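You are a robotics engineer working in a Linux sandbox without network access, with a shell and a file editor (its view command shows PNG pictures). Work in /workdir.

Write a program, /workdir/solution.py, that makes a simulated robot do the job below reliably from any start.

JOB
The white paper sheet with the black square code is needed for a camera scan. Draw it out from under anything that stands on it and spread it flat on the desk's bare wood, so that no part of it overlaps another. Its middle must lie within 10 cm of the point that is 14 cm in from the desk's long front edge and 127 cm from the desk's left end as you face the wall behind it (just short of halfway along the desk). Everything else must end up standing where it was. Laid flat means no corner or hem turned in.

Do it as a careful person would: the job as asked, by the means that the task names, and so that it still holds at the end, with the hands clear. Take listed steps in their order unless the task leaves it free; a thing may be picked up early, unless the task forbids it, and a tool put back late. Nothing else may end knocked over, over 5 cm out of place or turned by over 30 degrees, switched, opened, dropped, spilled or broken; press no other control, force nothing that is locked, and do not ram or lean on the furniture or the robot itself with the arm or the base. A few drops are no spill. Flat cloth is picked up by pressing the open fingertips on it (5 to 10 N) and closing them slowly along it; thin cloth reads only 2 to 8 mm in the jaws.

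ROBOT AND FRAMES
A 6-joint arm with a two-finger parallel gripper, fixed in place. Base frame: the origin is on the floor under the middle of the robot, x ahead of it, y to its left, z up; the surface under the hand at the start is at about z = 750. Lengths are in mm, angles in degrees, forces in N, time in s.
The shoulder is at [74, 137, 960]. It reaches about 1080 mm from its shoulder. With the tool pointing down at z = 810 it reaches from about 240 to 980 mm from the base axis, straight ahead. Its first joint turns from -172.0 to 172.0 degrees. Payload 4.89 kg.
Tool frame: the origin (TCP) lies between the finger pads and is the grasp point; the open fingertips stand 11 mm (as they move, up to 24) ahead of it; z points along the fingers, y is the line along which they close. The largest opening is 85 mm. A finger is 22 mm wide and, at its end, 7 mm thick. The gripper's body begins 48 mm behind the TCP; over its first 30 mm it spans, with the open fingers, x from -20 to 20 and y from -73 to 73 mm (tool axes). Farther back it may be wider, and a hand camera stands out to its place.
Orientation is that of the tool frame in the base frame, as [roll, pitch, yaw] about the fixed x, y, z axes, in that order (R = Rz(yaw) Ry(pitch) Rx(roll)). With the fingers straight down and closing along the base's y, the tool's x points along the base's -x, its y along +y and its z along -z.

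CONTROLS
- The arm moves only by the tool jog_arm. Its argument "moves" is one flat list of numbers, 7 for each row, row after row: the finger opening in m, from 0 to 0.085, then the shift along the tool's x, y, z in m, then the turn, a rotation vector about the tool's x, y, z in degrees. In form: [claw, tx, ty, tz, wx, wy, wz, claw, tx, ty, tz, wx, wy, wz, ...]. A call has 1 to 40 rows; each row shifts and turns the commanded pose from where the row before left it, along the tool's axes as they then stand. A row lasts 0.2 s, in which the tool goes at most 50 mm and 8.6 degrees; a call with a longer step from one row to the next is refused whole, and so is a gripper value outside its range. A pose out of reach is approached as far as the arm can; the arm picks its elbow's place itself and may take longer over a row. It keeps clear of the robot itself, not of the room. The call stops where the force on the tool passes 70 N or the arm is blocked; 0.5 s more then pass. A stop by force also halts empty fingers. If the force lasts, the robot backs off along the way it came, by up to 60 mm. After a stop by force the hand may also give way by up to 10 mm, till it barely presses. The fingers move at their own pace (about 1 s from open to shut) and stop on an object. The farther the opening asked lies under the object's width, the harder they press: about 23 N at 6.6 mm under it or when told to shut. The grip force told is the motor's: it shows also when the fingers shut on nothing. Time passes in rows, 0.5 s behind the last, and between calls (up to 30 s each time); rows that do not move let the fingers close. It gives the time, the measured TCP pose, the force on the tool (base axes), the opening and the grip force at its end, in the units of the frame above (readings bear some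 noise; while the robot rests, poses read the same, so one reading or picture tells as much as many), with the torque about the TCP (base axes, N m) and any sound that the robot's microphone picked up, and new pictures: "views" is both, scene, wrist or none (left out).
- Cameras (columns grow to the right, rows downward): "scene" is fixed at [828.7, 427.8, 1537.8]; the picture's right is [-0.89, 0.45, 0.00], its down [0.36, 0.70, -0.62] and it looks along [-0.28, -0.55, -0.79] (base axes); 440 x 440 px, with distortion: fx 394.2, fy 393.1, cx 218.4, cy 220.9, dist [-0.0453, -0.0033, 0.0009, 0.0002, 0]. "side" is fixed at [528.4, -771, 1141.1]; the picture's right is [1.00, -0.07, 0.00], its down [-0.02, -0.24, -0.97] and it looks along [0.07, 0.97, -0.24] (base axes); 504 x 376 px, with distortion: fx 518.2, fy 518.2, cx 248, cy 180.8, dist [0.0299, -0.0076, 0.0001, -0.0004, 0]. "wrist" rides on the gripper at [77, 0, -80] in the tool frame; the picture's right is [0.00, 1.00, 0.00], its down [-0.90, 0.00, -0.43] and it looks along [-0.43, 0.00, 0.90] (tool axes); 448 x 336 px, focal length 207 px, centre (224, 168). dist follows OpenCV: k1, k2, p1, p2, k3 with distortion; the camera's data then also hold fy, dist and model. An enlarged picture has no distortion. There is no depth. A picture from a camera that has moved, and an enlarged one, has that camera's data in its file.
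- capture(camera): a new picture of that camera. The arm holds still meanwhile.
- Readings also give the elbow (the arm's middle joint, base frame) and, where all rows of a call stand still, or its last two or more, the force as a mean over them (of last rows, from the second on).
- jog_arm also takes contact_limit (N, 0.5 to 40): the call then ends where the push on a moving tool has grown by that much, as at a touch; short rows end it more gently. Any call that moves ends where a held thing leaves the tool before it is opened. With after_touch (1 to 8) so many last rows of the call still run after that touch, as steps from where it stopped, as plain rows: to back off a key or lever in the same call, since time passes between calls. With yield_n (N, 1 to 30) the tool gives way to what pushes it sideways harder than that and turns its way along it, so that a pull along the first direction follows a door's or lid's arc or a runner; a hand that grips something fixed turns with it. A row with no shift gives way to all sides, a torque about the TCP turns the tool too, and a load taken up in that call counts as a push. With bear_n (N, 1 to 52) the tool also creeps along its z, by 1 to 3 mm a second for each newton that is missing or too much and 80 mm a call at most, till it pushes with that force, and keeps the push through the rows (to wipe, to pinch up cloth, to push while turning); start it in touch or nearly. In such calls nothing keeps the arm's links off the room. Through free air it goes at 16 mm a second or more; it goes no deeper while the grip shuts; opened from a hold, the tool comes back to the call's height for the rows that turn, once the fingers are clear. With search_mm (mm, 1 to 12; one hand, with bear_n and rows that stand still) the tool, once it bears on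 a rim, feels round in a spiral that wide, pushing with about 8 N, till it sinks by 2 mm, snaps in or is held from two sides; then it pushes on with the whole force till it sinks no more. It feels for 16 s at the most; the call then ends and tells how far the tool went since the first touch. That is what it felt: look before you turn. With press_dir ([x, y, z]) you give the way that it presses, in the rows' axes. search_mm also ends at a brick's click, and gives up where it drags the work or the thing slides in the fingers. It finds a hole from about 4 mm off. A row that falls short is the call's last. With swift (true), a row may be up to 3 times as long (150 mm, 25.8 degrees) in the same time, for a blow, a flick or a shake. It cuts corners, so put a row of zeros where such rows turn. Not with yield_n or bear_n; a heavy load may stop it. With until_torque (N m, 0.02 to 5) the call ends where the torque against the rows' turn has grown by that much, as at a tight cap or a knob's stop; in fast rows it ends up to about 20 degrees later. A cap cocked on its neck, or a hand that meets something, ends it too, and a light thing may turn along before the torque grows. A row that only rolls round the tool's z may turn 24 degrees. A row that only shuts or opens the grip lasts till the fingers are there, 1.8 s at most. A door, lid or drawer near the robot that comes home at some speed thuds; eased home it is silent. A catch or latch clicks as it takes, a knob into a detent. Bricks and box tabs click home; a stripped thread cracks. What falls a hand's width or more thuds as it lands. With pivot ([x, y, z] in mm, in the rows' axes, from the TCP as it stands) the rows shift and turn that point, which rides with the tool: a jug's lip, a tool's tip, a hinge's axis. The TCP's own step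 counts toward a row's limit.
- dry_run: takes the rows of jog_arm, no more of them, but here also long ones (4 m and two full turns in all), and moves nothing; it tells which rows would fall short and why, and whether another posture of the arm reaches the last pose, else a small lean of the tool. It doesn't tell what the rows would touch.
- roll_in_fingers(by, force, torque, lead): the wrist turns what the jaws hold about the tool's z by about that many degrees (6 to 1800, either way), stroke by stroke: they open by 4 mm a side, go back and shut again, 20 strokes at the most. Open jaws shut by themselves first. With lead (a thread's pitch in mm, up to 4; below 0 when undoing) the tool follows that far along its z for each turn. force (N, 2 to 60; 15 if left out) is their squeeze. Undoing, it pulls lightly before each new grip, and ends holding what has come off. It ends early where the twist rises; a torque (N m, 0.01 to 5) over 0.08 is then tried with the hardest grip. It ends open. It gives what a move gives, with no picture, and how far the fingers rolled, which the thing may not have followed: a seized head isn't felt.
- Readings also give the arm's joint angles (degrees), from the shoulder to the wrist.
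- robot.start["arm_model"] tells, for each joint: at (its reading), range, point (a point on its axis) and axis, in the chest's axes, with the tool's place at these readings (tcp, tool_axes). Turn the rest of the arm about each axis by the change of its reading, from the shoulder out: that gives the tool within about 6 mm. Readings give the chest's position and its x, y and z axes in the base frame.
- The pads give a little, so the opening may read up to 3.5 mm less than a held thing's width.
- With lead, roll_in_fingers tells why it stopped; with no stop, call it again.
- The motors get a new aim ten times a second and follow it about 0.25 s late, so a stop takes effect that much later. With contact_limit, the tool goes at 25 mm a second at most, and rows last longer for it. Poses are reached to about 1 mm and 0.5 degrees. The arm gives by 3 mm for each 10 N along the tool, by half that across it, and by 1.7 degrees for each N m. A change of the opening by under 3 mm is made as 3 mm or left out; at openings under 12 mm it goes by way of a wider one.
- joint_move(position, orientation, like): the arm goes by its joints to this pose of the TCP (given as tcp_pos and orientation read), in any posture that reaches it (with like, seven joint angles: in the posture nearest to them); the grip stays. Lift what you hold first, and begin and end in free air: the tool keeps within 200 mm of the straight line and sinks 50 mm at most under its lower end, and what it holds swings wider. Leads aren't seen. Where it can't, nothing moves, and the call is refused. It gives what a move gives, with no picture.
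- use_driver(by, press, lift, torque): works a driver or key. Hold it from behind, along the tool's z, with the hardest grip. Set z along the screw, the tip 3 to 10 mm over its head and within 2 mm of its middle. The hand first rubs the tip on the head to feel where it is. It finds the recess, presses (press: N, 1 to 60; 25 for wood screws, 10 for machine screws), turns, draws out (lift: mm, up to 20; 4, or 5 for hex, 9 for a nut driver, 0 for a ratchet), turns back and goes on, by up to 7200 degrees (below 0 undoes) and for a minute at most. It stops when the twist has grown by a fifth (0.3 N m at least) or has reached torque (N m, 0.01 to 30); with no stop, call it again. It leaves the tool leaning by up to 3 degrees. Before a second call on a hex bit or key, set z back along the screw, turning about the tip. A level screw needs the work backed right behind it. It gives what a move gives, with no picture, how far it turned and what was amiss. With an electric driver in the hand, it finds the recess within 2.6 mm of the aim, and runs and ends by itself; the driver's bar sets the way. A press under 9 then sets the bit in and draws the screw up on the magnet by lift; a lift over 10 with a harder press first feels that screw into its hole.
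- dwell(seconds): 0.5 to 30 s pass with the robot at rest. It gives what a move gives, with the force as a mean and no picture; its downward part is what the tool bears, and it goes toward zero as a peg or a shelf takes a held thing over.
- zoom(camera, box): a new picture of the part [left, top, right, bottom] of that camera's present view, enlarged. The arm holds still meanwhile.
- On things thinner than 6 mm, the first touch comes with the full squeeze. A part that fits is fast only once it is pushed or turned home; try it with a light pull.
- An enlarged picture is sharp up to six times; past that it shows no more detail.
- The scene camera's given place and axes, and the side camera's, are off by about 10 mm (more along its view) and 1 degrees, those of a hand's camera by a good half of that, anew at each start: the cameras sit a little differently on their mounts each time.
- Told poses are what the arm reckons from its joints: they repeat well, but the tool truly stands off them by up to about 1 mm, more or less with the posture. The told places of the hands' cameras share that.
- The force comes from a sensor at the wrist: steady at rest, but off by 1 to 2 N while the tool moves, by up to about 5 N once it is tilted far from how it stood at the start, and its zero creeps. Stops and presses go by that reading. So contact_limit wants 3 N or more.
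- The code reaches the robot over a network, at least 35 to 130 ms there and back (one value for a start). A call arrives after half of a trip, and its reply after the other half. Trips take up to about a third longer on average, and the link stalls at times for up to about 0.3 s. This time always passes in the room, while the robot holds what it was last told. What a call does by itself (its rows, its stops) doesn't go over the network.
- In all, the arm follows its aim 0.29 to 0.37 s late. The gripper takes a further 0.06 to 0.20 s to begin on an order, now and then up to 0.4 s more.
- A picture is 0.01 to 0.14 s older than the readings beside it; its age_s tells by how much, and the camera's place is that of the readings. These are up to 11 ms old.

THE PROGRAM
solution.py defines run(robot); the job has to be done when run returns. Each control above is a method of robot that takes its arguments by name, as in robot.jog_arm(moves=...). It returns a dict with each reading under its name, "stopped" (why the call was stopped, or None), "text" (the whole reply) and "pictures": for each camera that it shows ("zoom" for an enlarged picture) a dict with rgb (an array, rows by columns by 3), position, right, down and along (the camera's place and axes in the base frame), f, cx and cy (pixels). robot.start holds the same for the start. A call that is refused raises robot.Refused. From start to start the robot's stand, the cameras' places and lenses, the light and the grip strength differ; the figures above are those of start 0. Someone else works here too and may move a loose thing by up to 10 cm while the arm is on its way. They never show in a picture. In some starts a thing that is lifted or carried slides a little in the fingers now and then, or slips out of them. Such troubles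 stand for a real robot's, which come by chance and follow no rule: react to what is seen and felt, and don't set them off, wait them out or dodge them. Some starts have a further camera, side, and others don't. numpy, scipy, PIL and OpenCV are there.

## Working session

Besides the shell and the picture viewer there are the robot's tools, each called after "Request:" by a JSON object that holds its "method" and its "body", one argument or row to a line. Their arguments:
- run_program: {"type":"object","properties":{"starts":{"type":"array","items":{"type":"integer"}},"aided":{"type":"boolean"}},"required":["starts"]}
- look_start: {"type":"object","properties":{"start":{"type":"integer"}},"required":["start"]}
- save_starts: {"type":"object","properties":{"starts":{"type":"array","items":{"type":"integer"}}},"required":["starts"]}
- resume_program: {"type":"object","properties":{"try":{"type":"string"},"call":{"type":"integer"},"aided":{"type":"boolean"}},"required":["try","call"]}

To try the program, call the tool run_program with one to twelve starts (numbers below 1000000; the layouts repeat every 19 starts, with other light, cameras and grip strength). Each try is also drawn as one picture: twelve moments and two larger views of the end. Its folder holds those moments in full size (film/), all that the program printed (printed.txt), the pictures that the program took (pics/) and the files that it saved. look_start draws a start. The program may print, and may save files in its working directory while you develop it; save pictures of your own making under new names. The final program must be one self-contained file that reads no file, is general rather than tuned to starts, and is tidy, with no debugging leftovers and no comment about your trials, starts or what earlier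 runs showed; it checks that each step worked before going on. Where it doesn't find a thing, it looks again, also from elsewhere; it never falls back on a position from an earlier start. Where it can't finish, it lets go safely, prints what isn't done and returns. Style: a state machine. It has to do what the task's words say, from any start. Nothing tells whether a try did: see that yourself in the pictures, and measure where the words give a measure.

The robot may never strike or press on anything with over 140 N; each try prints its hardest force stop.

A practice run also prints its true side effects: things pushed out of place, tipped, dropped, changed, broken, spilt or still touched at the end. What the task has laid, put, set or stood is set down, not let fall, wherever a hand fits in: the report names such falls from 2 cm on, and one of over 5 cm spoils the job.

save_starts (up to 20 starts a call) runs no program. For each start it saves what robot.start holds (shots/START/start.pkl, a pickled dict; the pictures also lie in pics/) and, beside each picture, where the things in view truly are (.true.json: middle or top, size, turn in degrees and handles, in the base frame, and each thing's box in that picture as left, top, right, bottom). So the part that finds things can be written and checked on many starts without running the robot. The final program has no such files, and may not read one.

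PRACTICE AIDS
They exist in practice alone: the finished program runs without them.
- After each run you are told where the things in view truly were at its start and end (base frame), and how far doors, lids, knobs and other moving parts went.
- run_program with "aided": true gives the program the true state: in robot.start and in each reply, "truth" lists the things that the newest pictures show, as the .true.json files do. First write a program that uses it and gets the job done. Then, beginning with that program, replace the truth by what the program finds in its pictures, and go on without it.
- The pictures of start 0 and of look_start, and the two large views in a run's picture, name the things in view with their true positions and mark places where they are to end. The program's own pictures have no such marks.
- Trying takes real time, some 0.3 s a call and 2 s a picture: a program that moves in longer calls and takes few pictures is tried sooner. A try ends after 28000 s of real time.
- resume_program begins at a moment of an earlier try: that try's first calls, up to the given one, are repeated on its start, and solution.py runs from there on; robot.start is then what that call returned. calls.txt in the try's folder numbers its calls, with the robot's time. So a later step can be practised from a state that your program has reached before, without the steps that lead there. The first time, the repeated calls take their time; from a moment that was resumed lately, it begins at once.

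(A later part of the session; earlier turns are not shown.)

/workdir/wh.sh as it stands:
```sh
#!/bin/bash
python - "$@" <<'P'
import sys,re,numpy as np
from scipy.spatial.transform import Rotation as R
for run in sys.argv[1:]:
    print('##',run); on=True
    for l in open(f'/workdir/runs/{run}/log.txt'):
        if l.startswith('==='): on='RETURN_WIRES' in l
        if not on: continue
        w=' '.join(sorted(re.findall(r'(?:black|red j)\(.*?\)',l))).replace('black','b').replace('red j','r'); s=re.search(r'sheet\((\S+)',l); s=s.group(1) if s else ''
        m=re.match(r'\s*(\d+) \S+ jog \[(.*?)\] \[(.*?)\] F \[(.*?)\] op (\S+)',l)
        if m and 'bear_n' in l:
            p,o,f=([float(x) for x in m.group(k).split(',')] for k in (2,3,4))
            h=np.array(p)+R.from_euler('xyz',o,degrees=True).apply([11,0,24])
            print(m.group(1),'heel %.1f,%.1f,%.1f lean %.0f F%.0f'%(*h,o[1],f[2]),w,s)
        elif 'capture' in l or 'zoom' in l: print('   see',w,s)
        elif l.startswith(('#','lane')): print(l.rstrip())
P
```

Request:
{"method": "run_program", "body": {
  "starts": [20,21,22,23,24,25],
  "aided": true
}}

```text
start 20: the program ran to its end; ended at 204 s after 118 calls; force stops 0; side effects: phone was pushed out of place; receiver was pushed out of place; picture: runs/066_start20/film.png
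truly, at the start (base frame, mm): marker sheet middle [917.0, -37.0, 753.0], its own corners [[877.0, 140.0, 753.0], [763.0, -134.0, 753.0], [957.0, -215.0, 753.0], [1071.0, 60.0, 754.0]], 100% lying open; desk front strip top [600.0, -420.0, 750.0], turned -90.0 degrees; lock nut middle [857.0, -206.0, 877.0], turned -90.0 degrees; aisle side propeller middle [851.0, -190.0, 870.0], turned -90.0 degrees
truly, at the end (base frame, mm): marker sheet middle [891.0, -62.0, 765.0], its own corners [[817.0, 101.0, 754.0], [759.0, -183.0, 791.0], [945.0, -213.0, 755.0], [1024.0, 60.0, 753.0]], 96% lying open; desk front strip top [600.0, -420.0, 750.0], turned -90.0 degrees; inner whip aerial middle [882.0, 13.0, 877.0], turned to -0.1 degrees (shut 0.0, open 75.0); outer whip aerial middle [861.0, 87.0, 880.0], turned to -0.2 degrees (shut 0.0, open 75.0); propeller nut middle [1034.0, -36.0, 911.0], turned -90.0 degrees; receiver power button middle [881.0, -8.0, 823.0], slid to -0.0 (shut 0.0, open 1.0); receiver search button middle [881.0, -8.0, 809.0], slid to -0.0 (shut 0.0, open 1.0); inner heavy motor middle [1034.0, -36.0, 864.0], turned to -0.0 degrees (shut 0.0, open 360.0); receiver band button middle [881.0, -8.0, 795.0], slid to -0.0 (shut 0.0, open 1.0); receiver channel button middle [881.0, -8.0, 781.0], slid to -0.0 (shut 0.0, open 1.0); lock nut middle [856.0, -206.0, 877.0], turned -90.0 degrees; video receiver middle [873.0, 54.0, 793.0], turned -74.0 degrees; aisle side propeller middle [850.0, -190.0, 870.0], turned -90.0 degrees; aisle side small motor middle [856.0, -206.0, 857.0], turned to -0.0 degrees (shut 0.0, open 360.0); receiver record button middle [881.0, -8.0, 766.0], slid to -0.0 (shut 0.0, open 1.0); receiver stand middle [916.0,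 66.0, 783.0], turned to 58.0 degrees (shut 0.0, open 58.0)
truly, parts that move: aisle side small motor turns from 0 (shut) to 360 (open) degrees: 0 at the start, 0 to 0 on the way, -0 at the end; battery strap turns from 0 (shut) to 150 (open) degrees: -0 at the start, -0 to -0 on the way, -0 at the end; outer small motor turns from 0 (shut) to 360 (open) degrees: -0 at the start, -0 to -0 on the way, -0 at the end; phone stand turns from 0 (shut) to 44 (open) degrees: 44 at the start, 43.8 to 44 on the way, 43.8 at the end; inner whip aerial turns from 0 (shut) to 75 (open) degrees: -0 at the start, -1.3 to -0 on the way, -0.1 at the end; receiver power button slides from 0 (shut) to 1 (open) mm: -0 at the start, -0 to -0 on the way, -0 at the end; receiver search button slides from 0 (shut) to 1 (open) mm: -0 at the start, -0 to -0 on the way, -0 at the end; receiver band button slides from 0 (shut) to 1 (open) mm: -0 at the start, -0 to -0 on the way, -0 at the end
Done: the sheet lies flat in its place and the other things are back where they were.

start 21: the program ran to its end; ended at 204 s after 120 calls; force stops 0; side effects: receiver was pushed out of place; phone was pushed out of place; picture: runs/066_start21/film.png
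truly, at the start (base frame, mm): marker sheet middle [917.0, 13.0, 753.0], its own corners [[877.0, 190.0, 753.0], [763.0, -84.0, 753.0], [957.0, -165.0, 753.0], [1071.0, 110.0, 754.0]], 100% lying open; desk front strip top [600.0, -370.0, 750.0], turned -90.0 degrees; propeller nut middle [659.0, 347.0, 907.0], turned -90.0 degrees; aisle side heavy motor middle [659.0, 347.0, 860.0], turned to -0.0 degrees (shut 0.0, open 360.0); lock nut middle [857.0, -156.0, 877.0], turned -90.0 degrees; aisle side propeller middle [851.0, -140.0, 870.0], turned -90.0 degrees; aisle side small motor middle [857.0, -156.0, 857.0], turned to 0.0 degrees (shut 0.0, open 360.0); phone middle [930.0, -26.0, 828.0], turned -93.0 degrees; receiver power button middle [940.0, 60.0, 825.0], slid to -0.0 (shut 0.0, open 1.0); inner whip aerial middle [962.0, 81.0, 875.0], turned to -0.0 degrees (shut 0.0, open 75.0); receiver search button middle [936.0, 60.0, 811.0], slid to -0.0 (shut 0.0, open 1.0); receiver band button middle [931.0, 60.0, 798.0], slid to -0.0 (shut 0.0, open 1.0); receiver channel button middle [927.0, 60.0, 784.0], slid to -0.0 (shut 0.0, open 1.0); receiver record button middle [923.0, 60.0, 771.0], slid to -0.0 (shut 0.0, open 1.0); outer whip aerial middle [961.0, 158.0, 877.0], turned to -0.0 degrees (shut 0.0, open 75.0)
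truly, at the end (base frame, mm): marker sheet middle [901.0, -16.0, 759.0], its own corners [[812.0, 141.0, 753.0], [782.0, -146.0, 788.0], [991.0, -165.0, 797.0], [1020.0, 119.0, 753.0]], 98% lying open; desk front strip top [600.0, -370.0, 750.0], turned -90.0 degrees; inner whip aerial middle [888.0, 64.0, 877.0], turned to -4.5 degrees (shut 0.0, open 75.0); outer whip aerial middle [856.0, 134.0, 880.0], turned to -0.2 degrees (shut 0.0, open 75.0); propeller nut middle [1034.0, 14.0, 911.0], turned -90.0 degrees; receiver power button middle [887.0, 42.0, 823.0], slid to -0.0 (shut 0.0, open 1.0); receiver search button middle [887.0, 42.0, 809.0], slid to -0.0 (shut 0.0, open 1.0); inner heavy motor middle [1034.0, 14.0, 864.0], turned to 0.0 degrees (shut 0.0, open 360.0); receiver band button middle [887.0, 42.0, 795.0], slid to -0.0 (shut 0.0, open 1.0); receiver channel button middle [887.0, 42.0, 781.0], slid to -0.0 (shut 0.0, open 1.0); video receiver middle [871.0, 102.0, 793.0], turned -67.0 degrees; lock nut middle [856.0, -156.0, 877.0], turned -90.0 degrees; aisle side propeller middle [850.0, -140.0, 870.0], turned -90.0 degrees; receiver record button middle [887.0, 42.0, 766.0], slid to -0.0 (shut 0.0, open 1.0); aisle side small motor middle [856.0, -156.0, 857.0], turned to 0.0 degrees (shut 0.0, open 360.0); receiver stand middle [913.0, 120.0, 782.0], turned to 58.0 degrees (shut 0.0, open 58.0)
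truly, parts that move: aisle side heavy motor turns from 0 (shut) to 360 (open) degrees: -0 at the start, -0 to -0 on the way, -0 at the end; aisle side small motor turns from 0 (shut) to 360 (open) degrees: 0 at the start, 0 to 0 on the way, 0 at the end; receiver power button slides from 0 (shut) to 1 (open) mm: -0 at the start, -0 to -0 on the way, -0 at the end; inner whip aerial turns from 0 (shut) to 75 (open) degrees: -0 at the start, -4.5 to -0 on the way, -4.5 at the end; receiver search button slides from 0 (shut) to 1 (open) mm: -0 at the start, -0 to -0 on the way, -0 at the end; receiver band button slides from 0 (shut) to 1 (open) mm: -0 at the start, -0 to -0 on the way, -0 at the end; receiver channel button slides from 0 (shut) to 1 (open) mm: -0 at the start, -0 to -0 on the way, -0 at the end; receiver record button slides from 0 (shut) to 1 (open) mm: -0 at the start, -0 to -0 on the way, -0 at the end
Done: the sheet lies flat in its place and the other things are back where they were.

start 22: the program ran to its end; ended at 211 s after 118 calls; force stops 0; side effects: phone was pushed out of place; picture: runs/066_start22/film.png
truly, at the start (base frame, mm): marker sheet middle [917.0, 63.0, 753.0], its own corners [[877.0, 240.0, 753.0], [763.0, -34.0, 753.0], [957.0, -115.0, 753.0], [1071.0, 159.0, 754.0]], 100% lying open; desk front strip top [600.0, -320.0, 750.0], turned -90.0 degrees; propeller nut middle [659.0, 397.0, 907.0], turned -90.0 degrees; aisle side heavy motor middle [659.0, 397.0, 860.0], turned to -0.0 degrees (shut 0.0, open 360.0); usb stick middle [844.0, 294.0, 758.0], turned -4.0 degrees
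truly, at the end (base frame, mm): marker sheet middle [796.0, 66.0, 752.0], its own corners [[757.0, 244.0, 753.0], [642.0, -29.0, 750.0], [835.0, -111.0, 753.0], [951.0, 162.0, 753.0]], 100% lying open; desk front strip top [600.0, -320.0, 750.0], turned -90.0 degrees; inner whip aerial middle [842.0, 134.0, 875.0], turned to -0.2 degrees (shut 0.0, open 75.0); propeller nut middle [1034.0, 64.0, 911.0], turned -90.0 degrees; outer whip aerial middle [842.0, 211.0, 877.0], turned to -0.2 degrees (shut 0.0, open 75.0); receiver power button middle [819.0, 114.0, 825.0], slid to -0.0 (shut 0.0, open 1.0); receiver search button middle [815.0, 114.0, 811.0], slid to -0.0 (shut 0.0, open 1.0); inner heavy motor middle [1034.0, 64.0, 864.0], turned to -0.0 degrees (shut 0.0, open 360.0); lock nut middle [856.0, -106.0, 877.0], turned -90.0 degrees; aisle side propeller middle [850.0, -90.0, 870.0], turned -90.0 degrees; aisle side small motor middle [856.0, -106.0, 857.0], turned to -0.0 degrees (shut 0.0, open 360.0); video receiver middle [819.0, 176.0, 793.0], turned -90.0 degrees; inner small motor middle [1071.0, 18.0, 857.0], turned to 0.0 degrees (shut 0.0, open 360.0); receiver stand middle [858.0, 176.0, 770.0], turned to 58.0 degrees (shut 0.0, open 58.0); cream flight battery middle [984.0, -91.0, 881.0], turned -90.0 degrees; battery strap middle [1008.0, -134.0, 901.0], turned to -0.0 degrees (shut 0.0, open 150.0)
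truly, parts that move: aisle side heavy motor turns from 0 (shut) to 360 (open) degrees: -0 at the start, -0 to -0 on the way, -0 at the end; aisle side small motor turns from 0 (shut) to 360 (open) degrees: 0 at the start, 0 to 0 on the way, -0 at the end; battery strap turns from 0 (shut) to 150 (open) degrees: -0 at the start, -0 to -0 on the way, -0 at the end; phone stand turns from 0 (shut) to 44 (open) degrees: 44 at the start, 43.8 to 44 on the way, 43.8 at the end; inner whip aerial turns from 0 (shut) to 75 (open) degrees: -0 at the start, -0.2 to -0 on the way, -0.2 at the end; outer small motor turns from 0 (shut) to 360 (open) degrees: -0 at the start, -0 to -0 on the way, -0 at the end; receiver power button slides from 0 (shut) to 1 (open) mm: -0 at the start, -0 to -0 on the way, -0 at the end; receiver search button slides from 0 (shut) to 1 (open) mm: -0 at the start, -0 to -0 on the way, -0 at the end
Done: the sheet lies flat in its place and the other things are back where they were.

start 23: the program ran to its end; ended at 213 s after 118 calls; force stops 0; side effects: phone was pushed out of place; picture: runs/066_start23/film.png
truly, at the start (base frame, mm): marker sheet middle [917.0, -37.0, 753.0], its own corners [[877.0, 140.0, 753.0], [763.0, -134.0, 753.0], [957.0, -215.0, 753.0], [1071.0, 59.0, 754.0]], 100% lying open; desk front strip top [600.0, -420.0, 750.0], turned -90.0 degrees; propeller nut middle [659.0, 297.0, 907.0], turned -90.0 degrees; aisle side heavy motor middle [659.0, 297.0, 860.0], turned to -0.0 degrees (shut 0.0, open 360.0); usb stick middle [844.0, 194.0, 758.0], turned -4.0 degrees
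truly, at the end (base frame, mm): marker sheet middle [785.0, -31.0, 752.0], its own corners [[753.0, 148.0, 753.0], [627.0, -121.0, 750.0], [817.0, -210.0, 753.0], [943.0, 59.0, 753.0]], 100% lying open; desk front strip top [600.0, -420.0, 750.0], turned -90.0 degrees; inner whip aerial middle [833.0, 35.0, 875.0], turned to -0.1 degrees (shut 0.0, open 75.0); propeller nut middle [1034.0, -36.0, 911.0], turned -90.0 degrees; outer whip aerial middle [836.0, 112.0, 877.0], turned to -0.1 degrees (shut 0.0, open 75.0); receiver power button middle [810.0, 16.0, 825.0], slid to -0.0 (shut 0.0, open 1.0); receiver search button middle [806.0, 16.0, 811.0], slid to -0.0 (shut 0.0, open 1.0); inner heavy motor middle [1034.0, -36.0, 864.0], turned to -0.0 degrees (shut 0.0, open 360.0); lock nut middle [856.0, -206.0, 877.0], turned -90.0 degrees; aisle side propeller middle [850.0, -190.0, 870.0], turned -90.0 degrees; aisle side small motor middle [856.0, -206.0, 857.0], turned to 0.0 degrees (shut 0.0, open 360.0); video receiver middle [812.0, 77.0, 793.0], turned -92.0 degrees; inner small motor middle [1071.0, -82.0, 857.0], turned to 0.0 degrees (shut 0.0, open 360.0); receiver stand middle [851.0, 76.0, 770.0], turned to 58.0 degrees (shut 0.0, open 58.0); cream flight battery middle [983.0, -191.0, 881.0], turned -90.0 degrees; battery strap middle [1008.0, -234.0, 901.0], turned to -0.0 degrees (shut 0.0, open 150.0)
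truly, parts that move: aisle side heavy motor turns from 0 (shut) to 360 (open) degrees: -0 at the start, -0 to -0 on the way, 0 at the end; aisle side small motor turns from 0 (shut) to 360 (open) degrees: 0 at the start, 0 to 0 on the way, 0 at the end; battery strap turns from 0 (shut) to 150 (open) degrees: -0 at the start, -0 to -0 on the way, -0 at the end; inner whip aerial turns from 0 (shut) to 75 (open) degrees: -0 at the start, -0.1 to -0 on the way, -0.1 at the end; phone stand turns from 0 (shut) to 44 (open) degrees: 44 at the start, 43.7 to 44 on the way, 43.8 at the end; receiver power button slides from 0 (shut) to 1 (open) mm: -0 at the start, -0 to -0 on the way, -0 at the end; receiver search button slides from 0 (shut) to 1 (open) mm: -0 at the start, -0 to -0 on the way, -0 at the end; receiver band button slides from 0 (shut) to 1 (open) mm: -0 at the start, -0 to -0 on the way, -0 at the end
Done: the sheet lies flat in its place and the other things are back where they were.

start 24: the program ran to its end; ended at 204 s after 120 calls; force stops 0; side effects: phone was pushed out of place; picture: runs/066_start24/film.png
truly, at the start (base frame, mm): marker sheet middle [917.0, 13.0, 753.0], its own corners [[877.0, 190.0, 753.0], [763.0, -84.0, 753.0], [957.0, -165.0, 753.0], [1071.0, 110.0, 754.0]], 100% lying open; desk front strip top [600.0, -370.0, 750.0], turned -90.0 degrees; lock nut middle [857.0, -156.0, 877.0], turned -90.0 degrees; aisle side propeller middle [851.0, -140.0, 870.0], turned -90.0 degrees; aisle side small motor middle [857.0, -156.0, 857.0], turned to 0.0 degrees (shut 0.0, open 360.0); phone middle [930.0, -26.0, 828.0], turned -93.0 degrees
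truly, at the end (base frame, mm): marker sheet middle [785.0, 18.0, 752.0], its own corners [[750.0, 197.0, 752.0], [628.0, -73.0, 750.0], [819.0, -160.0, 753.0], [942.0, 110.0, 753.0]], 100% lying open; inner whip aerial middle [832.0, 85.0, 875.0], turned to -0.1 degrees (shut 0.0, open 75.0); propeller nut middle [1034.0, 14.0, 911.0], turned -90.0 degrees; outer whip aerial middle [834.0, 162.0, 877.0], turned to -0.1 degrees (shut 0.0, open 75.0); receiver power button middle [810.0, 65.0, 825.0], slid to -0.0 (shut 0.0, open 1.0); receiver search button middle [806.0, 65.0, 811.0], slid to -0.0 (shut 0.0, open 1.0); inner heavy motor middle [1034.0, 14.0, 864.0], turned to -0.0 degrees (shut 0.0, open 360.0); lock nut middle [856.0, -156.0, 877.0], turned -90.0 degrees; aisle side propeller middle [850.0, -140.0, 870.0], turned -90.0 degrees; aisle side small motor middle [856.0, -156.0, 857.0], turned to 0.0 degrees (shut 0.0, open 360.0); video receiver middle [810.0, 127.0, 793.0], turned -91.0 degrees; inner small motor middle [1071.0, -32.0, 857.0], turned to -0.0 degrees (shut 0.0, open 360.0); receiver stand middle [850.0, 127.0, 770.0], turned to 58.0 degrees (shut 0.0, open 58.0); cream flight battery middle [984.0, -140.0, 881.0], turned -90.0 degrees; battery strap middle [1008.0, -183.0, 901.0], turned to -0.0 degrees (shut 0.0, open 150.0); black jumper wire middle [1005.0, 26.0, 754.0]
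truly, parts that move: aisle side small motor turns from 0 (shut) to 360 (open) degrees: 0 at the start, 0 to 0 on the way, 0 at the end; battery strap turns from 0 (shut) to 150 (open) degrees: -0 at the start, -0 to -0 on the way, -0 at the end; inner whip aerial turns from 0 (shut) to 75 (open) degrees: -0 at the start, -0.1 to -0 on the way, -0.1 at the end; phone stand turns from 0 (shut) to 44 (open) degrees: 44 at the start, 43.8 to 44 on the way, 43.8 at the end; outer small motor turns from 0 (shut) to 360 (open) degrees: -0 at the start, -0 to -0 on the way, -0 at the end; receiver power button slides from 0 (shut) to 1 (open) mm: -0 at the start, -0 to -0 on the way, -0 at the end; receiver search button slides from 0 (shut) to 1 (open) mm: -0 at the start, -0 to -0 on the way, -0 at the end; receiver band button slides from 0 (shut) to 1 (open) mm: -0 at the start, -0 to -0 on the way, -0 at the end
Done: the sheet lies flat in its place and the other things are back where they were.

start 25: the program ran to its end; ended at 208 s after 118 calls; force stops 0; side effects: receiver was pushed out of place; phone was pushed out of place; receiver search was pressed out of turn; picture: runs/066_start25/film.png
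truly, at the start (base frame, mm): marker sheet middle [917.0, 63.0, 753.0], its own corners [[877.0, 240.0, 753.0], [763.0, -34.0, 753.0], [957.0, -115.0, 753.0], [1071.0, 159.0, 754.0]], 100% lying open; desk front strip top [600.0, -320.0, 750.0], turned -90.0 degrees; propeller nut middle [659.0, 397.0, 907.0], turned -90.0 degrees; aisle side heavy motor middle [659.0, 397.0, 860.0], turned to -0.0 degrees (shut 0.0, open 360.0); usb stick middle [844.0, 294.0, 758.0], turned -4.0 degrees
truly, at the end (base frame, mm): marker sheet middle [831.0, 54.0, 757.0], its own corners [[759.0, 220.0, 755.0], [698.0, -70.0, 753.0], [902.0, -104.0, 757.0], [964.0, 177.0, 753.0]], 100% lying open; desk front strip top [600.0, -320.0, 750.0], turned -90.0 degrees; inner whip aerial middle [894.0, 132.0, 875.0], turned to 7.2 degrees (shut 0.0, open 75.0); outer whip aerial middle [841.0, 189.0, 877.0], turned to -0.2 degrees (shut 0.0, open 75.0); receiver power button middle [896.0, 106.0, 825.0], slid to -0.0 (shut 0.0, open 1.0); propeller nut middle [1034.0, 64.0, 911.0], turned -90.0 degrees; receiver search button middle [893.0, 103.0, 811.0], slid to -0.0 (shut 0.0, open 1.0); receiver band button middle [891.0, 100.0, 798.0], slid to -0.0 (shut 0.0, open 1.0); inner heavy motor middle [1034.0, 64.0, 864.0], turned to -0.0 degrees (shut 0.0, open 360.0); receiver channel button middle [888.0, 97.0, 784.0], slid to -0.0 (shut 0.0, open 1.0); video receiver middle [851.0, 148.0, 793.0], turned -43.0 degrees; lock nut middle [856.0, -106.0, 877.0], turned -90.0 degrees; receiver record button middle [885.0, 94.0, 771.0], slid to -0.0 (shut 0.0, open 1.0); aisle side propeller middle [850.0, -90.0, 870.0], turned -90.0 degrees; aisle side small motor middle [856.0, -106.0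, 857.0], turned to 0.0 degrees (shut 0.0, open 360.0); receiver stand middle [878.0, 177.0, 770.0], turned to 58.0 degrees (shut 0.0, open 58.0)
truly, parts that move: aisle side heavy motor turns from 0 (shut) to 360 (open) degrees: -0 at the start, -0 to -0 on the way, 0 at the end; aisle side small motor turns from 0 (shut) to 360 (open) degrees: 0 at the start, 0 to 0 on the way, 0 at the end; battery strap turns from 0 (shut) to 150 (open) degrees: -0 at the start, -0 to -0 on the way, -0 at the end; outer small motor turns from 0 (shut) to 360 (open) degrees: -0 at the start, -0 to -0 on the way, -0 at the end; phone stand turns from 0 (shut) to 44 (open) degrees: 44 at the start, 43.8 to 44 on the way, 43.8 at the end; inner whip aerial turns from 0 (shut) to 75 (open) degrees: -0 at the start, -1.3 to 7.2 on the way, 7.2 at the end; receiver power button slides from 0 (shut) to 1 (open) mm: -0 at the start, -0 to -0 on the way, -0 at the end; receiver search button slides from 0 (shut) to 1 (open) mm: -0 at the start, -0 to -0 on the way, -0 at the end
Done: the sheet lies flat in its place and the other things are back where they were.
```

```bash
cd /workdir; for r in 20 21 22 23 24 25; do ./wh.sh 066_start$r | awk '/heel/{n++; if(n<=4||n==9)print; next} {print}' | cut -c1-125; done
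```

```text
## 066_start20
   see b(873,-28,754 a-11 top754) r(884,-31,754 a-9 top754) 781,-34,-27.7
103 heel 872.7,-24.0,754.1 lean 3 F4 b(873,-28,755 a-11 top757) r(884,-31,754 a-9 top755) 781,-34,-27.7
104 heel 894.0,-22.1,754.3 lean 3 F4 b(894,-26,755 a-10 top756) r(898,-29,754 a-15 top755) 782,-34,-27.3
105 heel 915.9,-21.6,754.0 lean 5 F5 b(916,-26,755 a-11 top756) r(917,-28,754 a-16 top754) 789,-36,-25.5
106 heel 932.6,-20.6,753.8 lean 28 F3 b(929,-26,755 a-4 top756) r(930,-30,754 a-17 top754) 807,-44,-21.6
111 heel 1009.6,-19.7,753.9 lean 41 F2 b(1007,-25,755 a5 top757) r(1008,-29,755 a-4 top763) 886,-59,-14.0
   see  886,-59,-13.8
   see  886,-59,-13.8
## 066_start21
   see b(875,28,754 a-9 top754) r(886,25,754 a-7 top754) 782,18,-25.3
103 heel 873.6,35.4,753.7 lean 3 F4 b(875,28,755 a-9 top758) r(886,25,754 a-7 top755) 782,18,-25.3
104 heel 892.3,33.5,753.7 lean 4 F3 b(893,26,754 a-9 top756) r(899,25,754 a-15 top754) 784,18,-24.8
105 heel 912.4,32.9,753.7 lean 5 F3 b(914,25,754 a-7 top755) r(919,24,754 a-11 top754) 805,7,-19.3
106 heel 929.5,31.6,753.6 lean 27 F4 b(925,25,755 a-5 top756) r(930,24,754 a-9 top756) 816,3,-17.5
111 heel 1010.9,31.9,753.5 lean 41 F3 b(1007,24,754 a0 top755) r(1010,25,754 a1 top755) 901,-13,-6.1
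   see  901,-13,-5.9
   see  901,-13,-5.9
   see  901,-13,-5.9
## 066_start22
   see b(880,79,754 a-8 top754) r(891,76,754 a-7 top754) 786,70,-25.2
103 heel 879.6,84.3,753.2 lean 3 F4 b(880,79,755 a-8 top757) r(891,76,754 a-7 top755) 786,70,-25.2
104 heel 897.0,83.7,753.3 lean 4 F5 b(897,78,755 a-9 top756) r(903,77,754 a-14 top754) 788,70,-24.9
105 heel 915.8,82.2,752.8 lean 5 F5 b(914,77,754 a-8 top756) r(917,76,754 a-10 top754) 789,70,-24.5
106 heel 931.1,81.9,752.4 lean 27 F3 b(925,77,754 a-9 top754) r(928,74,754 a-11 top754) 796,66,-22.9
111 heel 1013.9,80.5,752.4 lean 41 F2 b(1007,75,754 a-9 top754) r(1009,72,754 a-12 top754) 796,66,-22.9
   see  796,66,-22.9
   see b(1007,75,754 a-9 top755) r(1009,72,754 a-12 top754) 796,66,-22.9
## 066_start23
   see b(879,-22,754 a-8 top754) r(890,-24,754 a-7 top754) 784,-31,-25.1
103 heel 879.9,-17.3,753.4 lean 3 F5 b(879,-22,755 a-8 top757) r(890,-24,754 a-7 top754) 784,-31,-25.1
104 heel 896.8,-18.6,753.3 lean 3 F7 b(896,-23,755 a-8 top757) r(902,-24,754 a-14 top754) 784,-31,-25.1
105 heel 916.3,-19.6,753.2 lean 5 F5 b(912,-24,755 a-6 top758) r(915,-26,754 a-9 top756) 785,-31,-25.1
106 heel 933.4,-20.4,752.3 lean 27 F2 b(927,-24,754 a-8 top755) r(930,-27,754 a-11 top754) 785,-31,-25.1
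111 heel 1013.3,-20.8,752.2 lean 41 F2 b(1006,-25,754 a-9 top754) r(1008,-28,754 a-12 top754) 785,-31,-25.1
   see  785,-31,-25.1
   see b(1006,-25,754 a-8 top755) r(1008,-28,754 a-12 top754) 785,-31,-25.1
## 066_start24
   see b(876,28,754 a-8 top754) r(887,26,754 a-7 top754) 782,19,-25.0
105 heel 876.3,34.1,754.0 lean 3 F4 b(876,28,755 a-8 top757) r(887,26,754 a-7 top755) 782,19,-25.0
106 heel 893.1,33.9,754.1 lean 3 F2 b(892,28,754 a-8 top756) r(900,27,754 a-13 top754) 783,19,-24.8
107 heel 912.7,33.0,754.0 lean 5 F4 b(910,28,754 a-11 top756) r(912,26,754 a-13 top755) 784,18,-24.4
108 heel 928.4,32.5,753.3 lean 26 F3 b(922,28,754 a-12 top754) r(924,25,754 a-14 top754) 785,18,-24.4
113 heel 1013.5,31.0,753.5 lean 41 F3 b(1006,26,754 a-13 top754) r(1007,22,754 a-16 top754) 785,18,-24.4
   see  785,18,-24.4
   see b(1005,26,754 a-12 top755) r(1007,22,754 a-16 top754) 785,18,-24.4
## 066_start25
   see b(875,78,754 a-8 top754) r(886,75,754 a-6 top754) 782,68,-24.7
103 heel 873.3,84.8,754.1 lean 2 F4 b(875,78,755 a-8 top757) r(886,75,754 a-6 top755) 782,68,-24.7
104 heel 894.8,85.0,753.8 lean 4 F4 b(896,78,754 a-8 top755) r(903,77,754 a-15 top754) 787,66,-23.1
105 heel 917.5,82.4,754.1 lean 5 F3 b(918,76,754 a-8 top755) r(923,76,754 a-12 top754) 807,57,-18.8
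106 heel 932.0,82.1,753.7 lean 28 F3 b(926,77,754 a-8 top754) r(929,77,754 a-10 top754) 814,55,-17.3
111 heel 1008.2,81.6,753.5 lean 41 F3 b(999,77,754 a-10 top755) r(1001,74,754 a-15 top754) 831,56,-12.1
   see  831,56,-12.2
   see  831,56,-12.2
```

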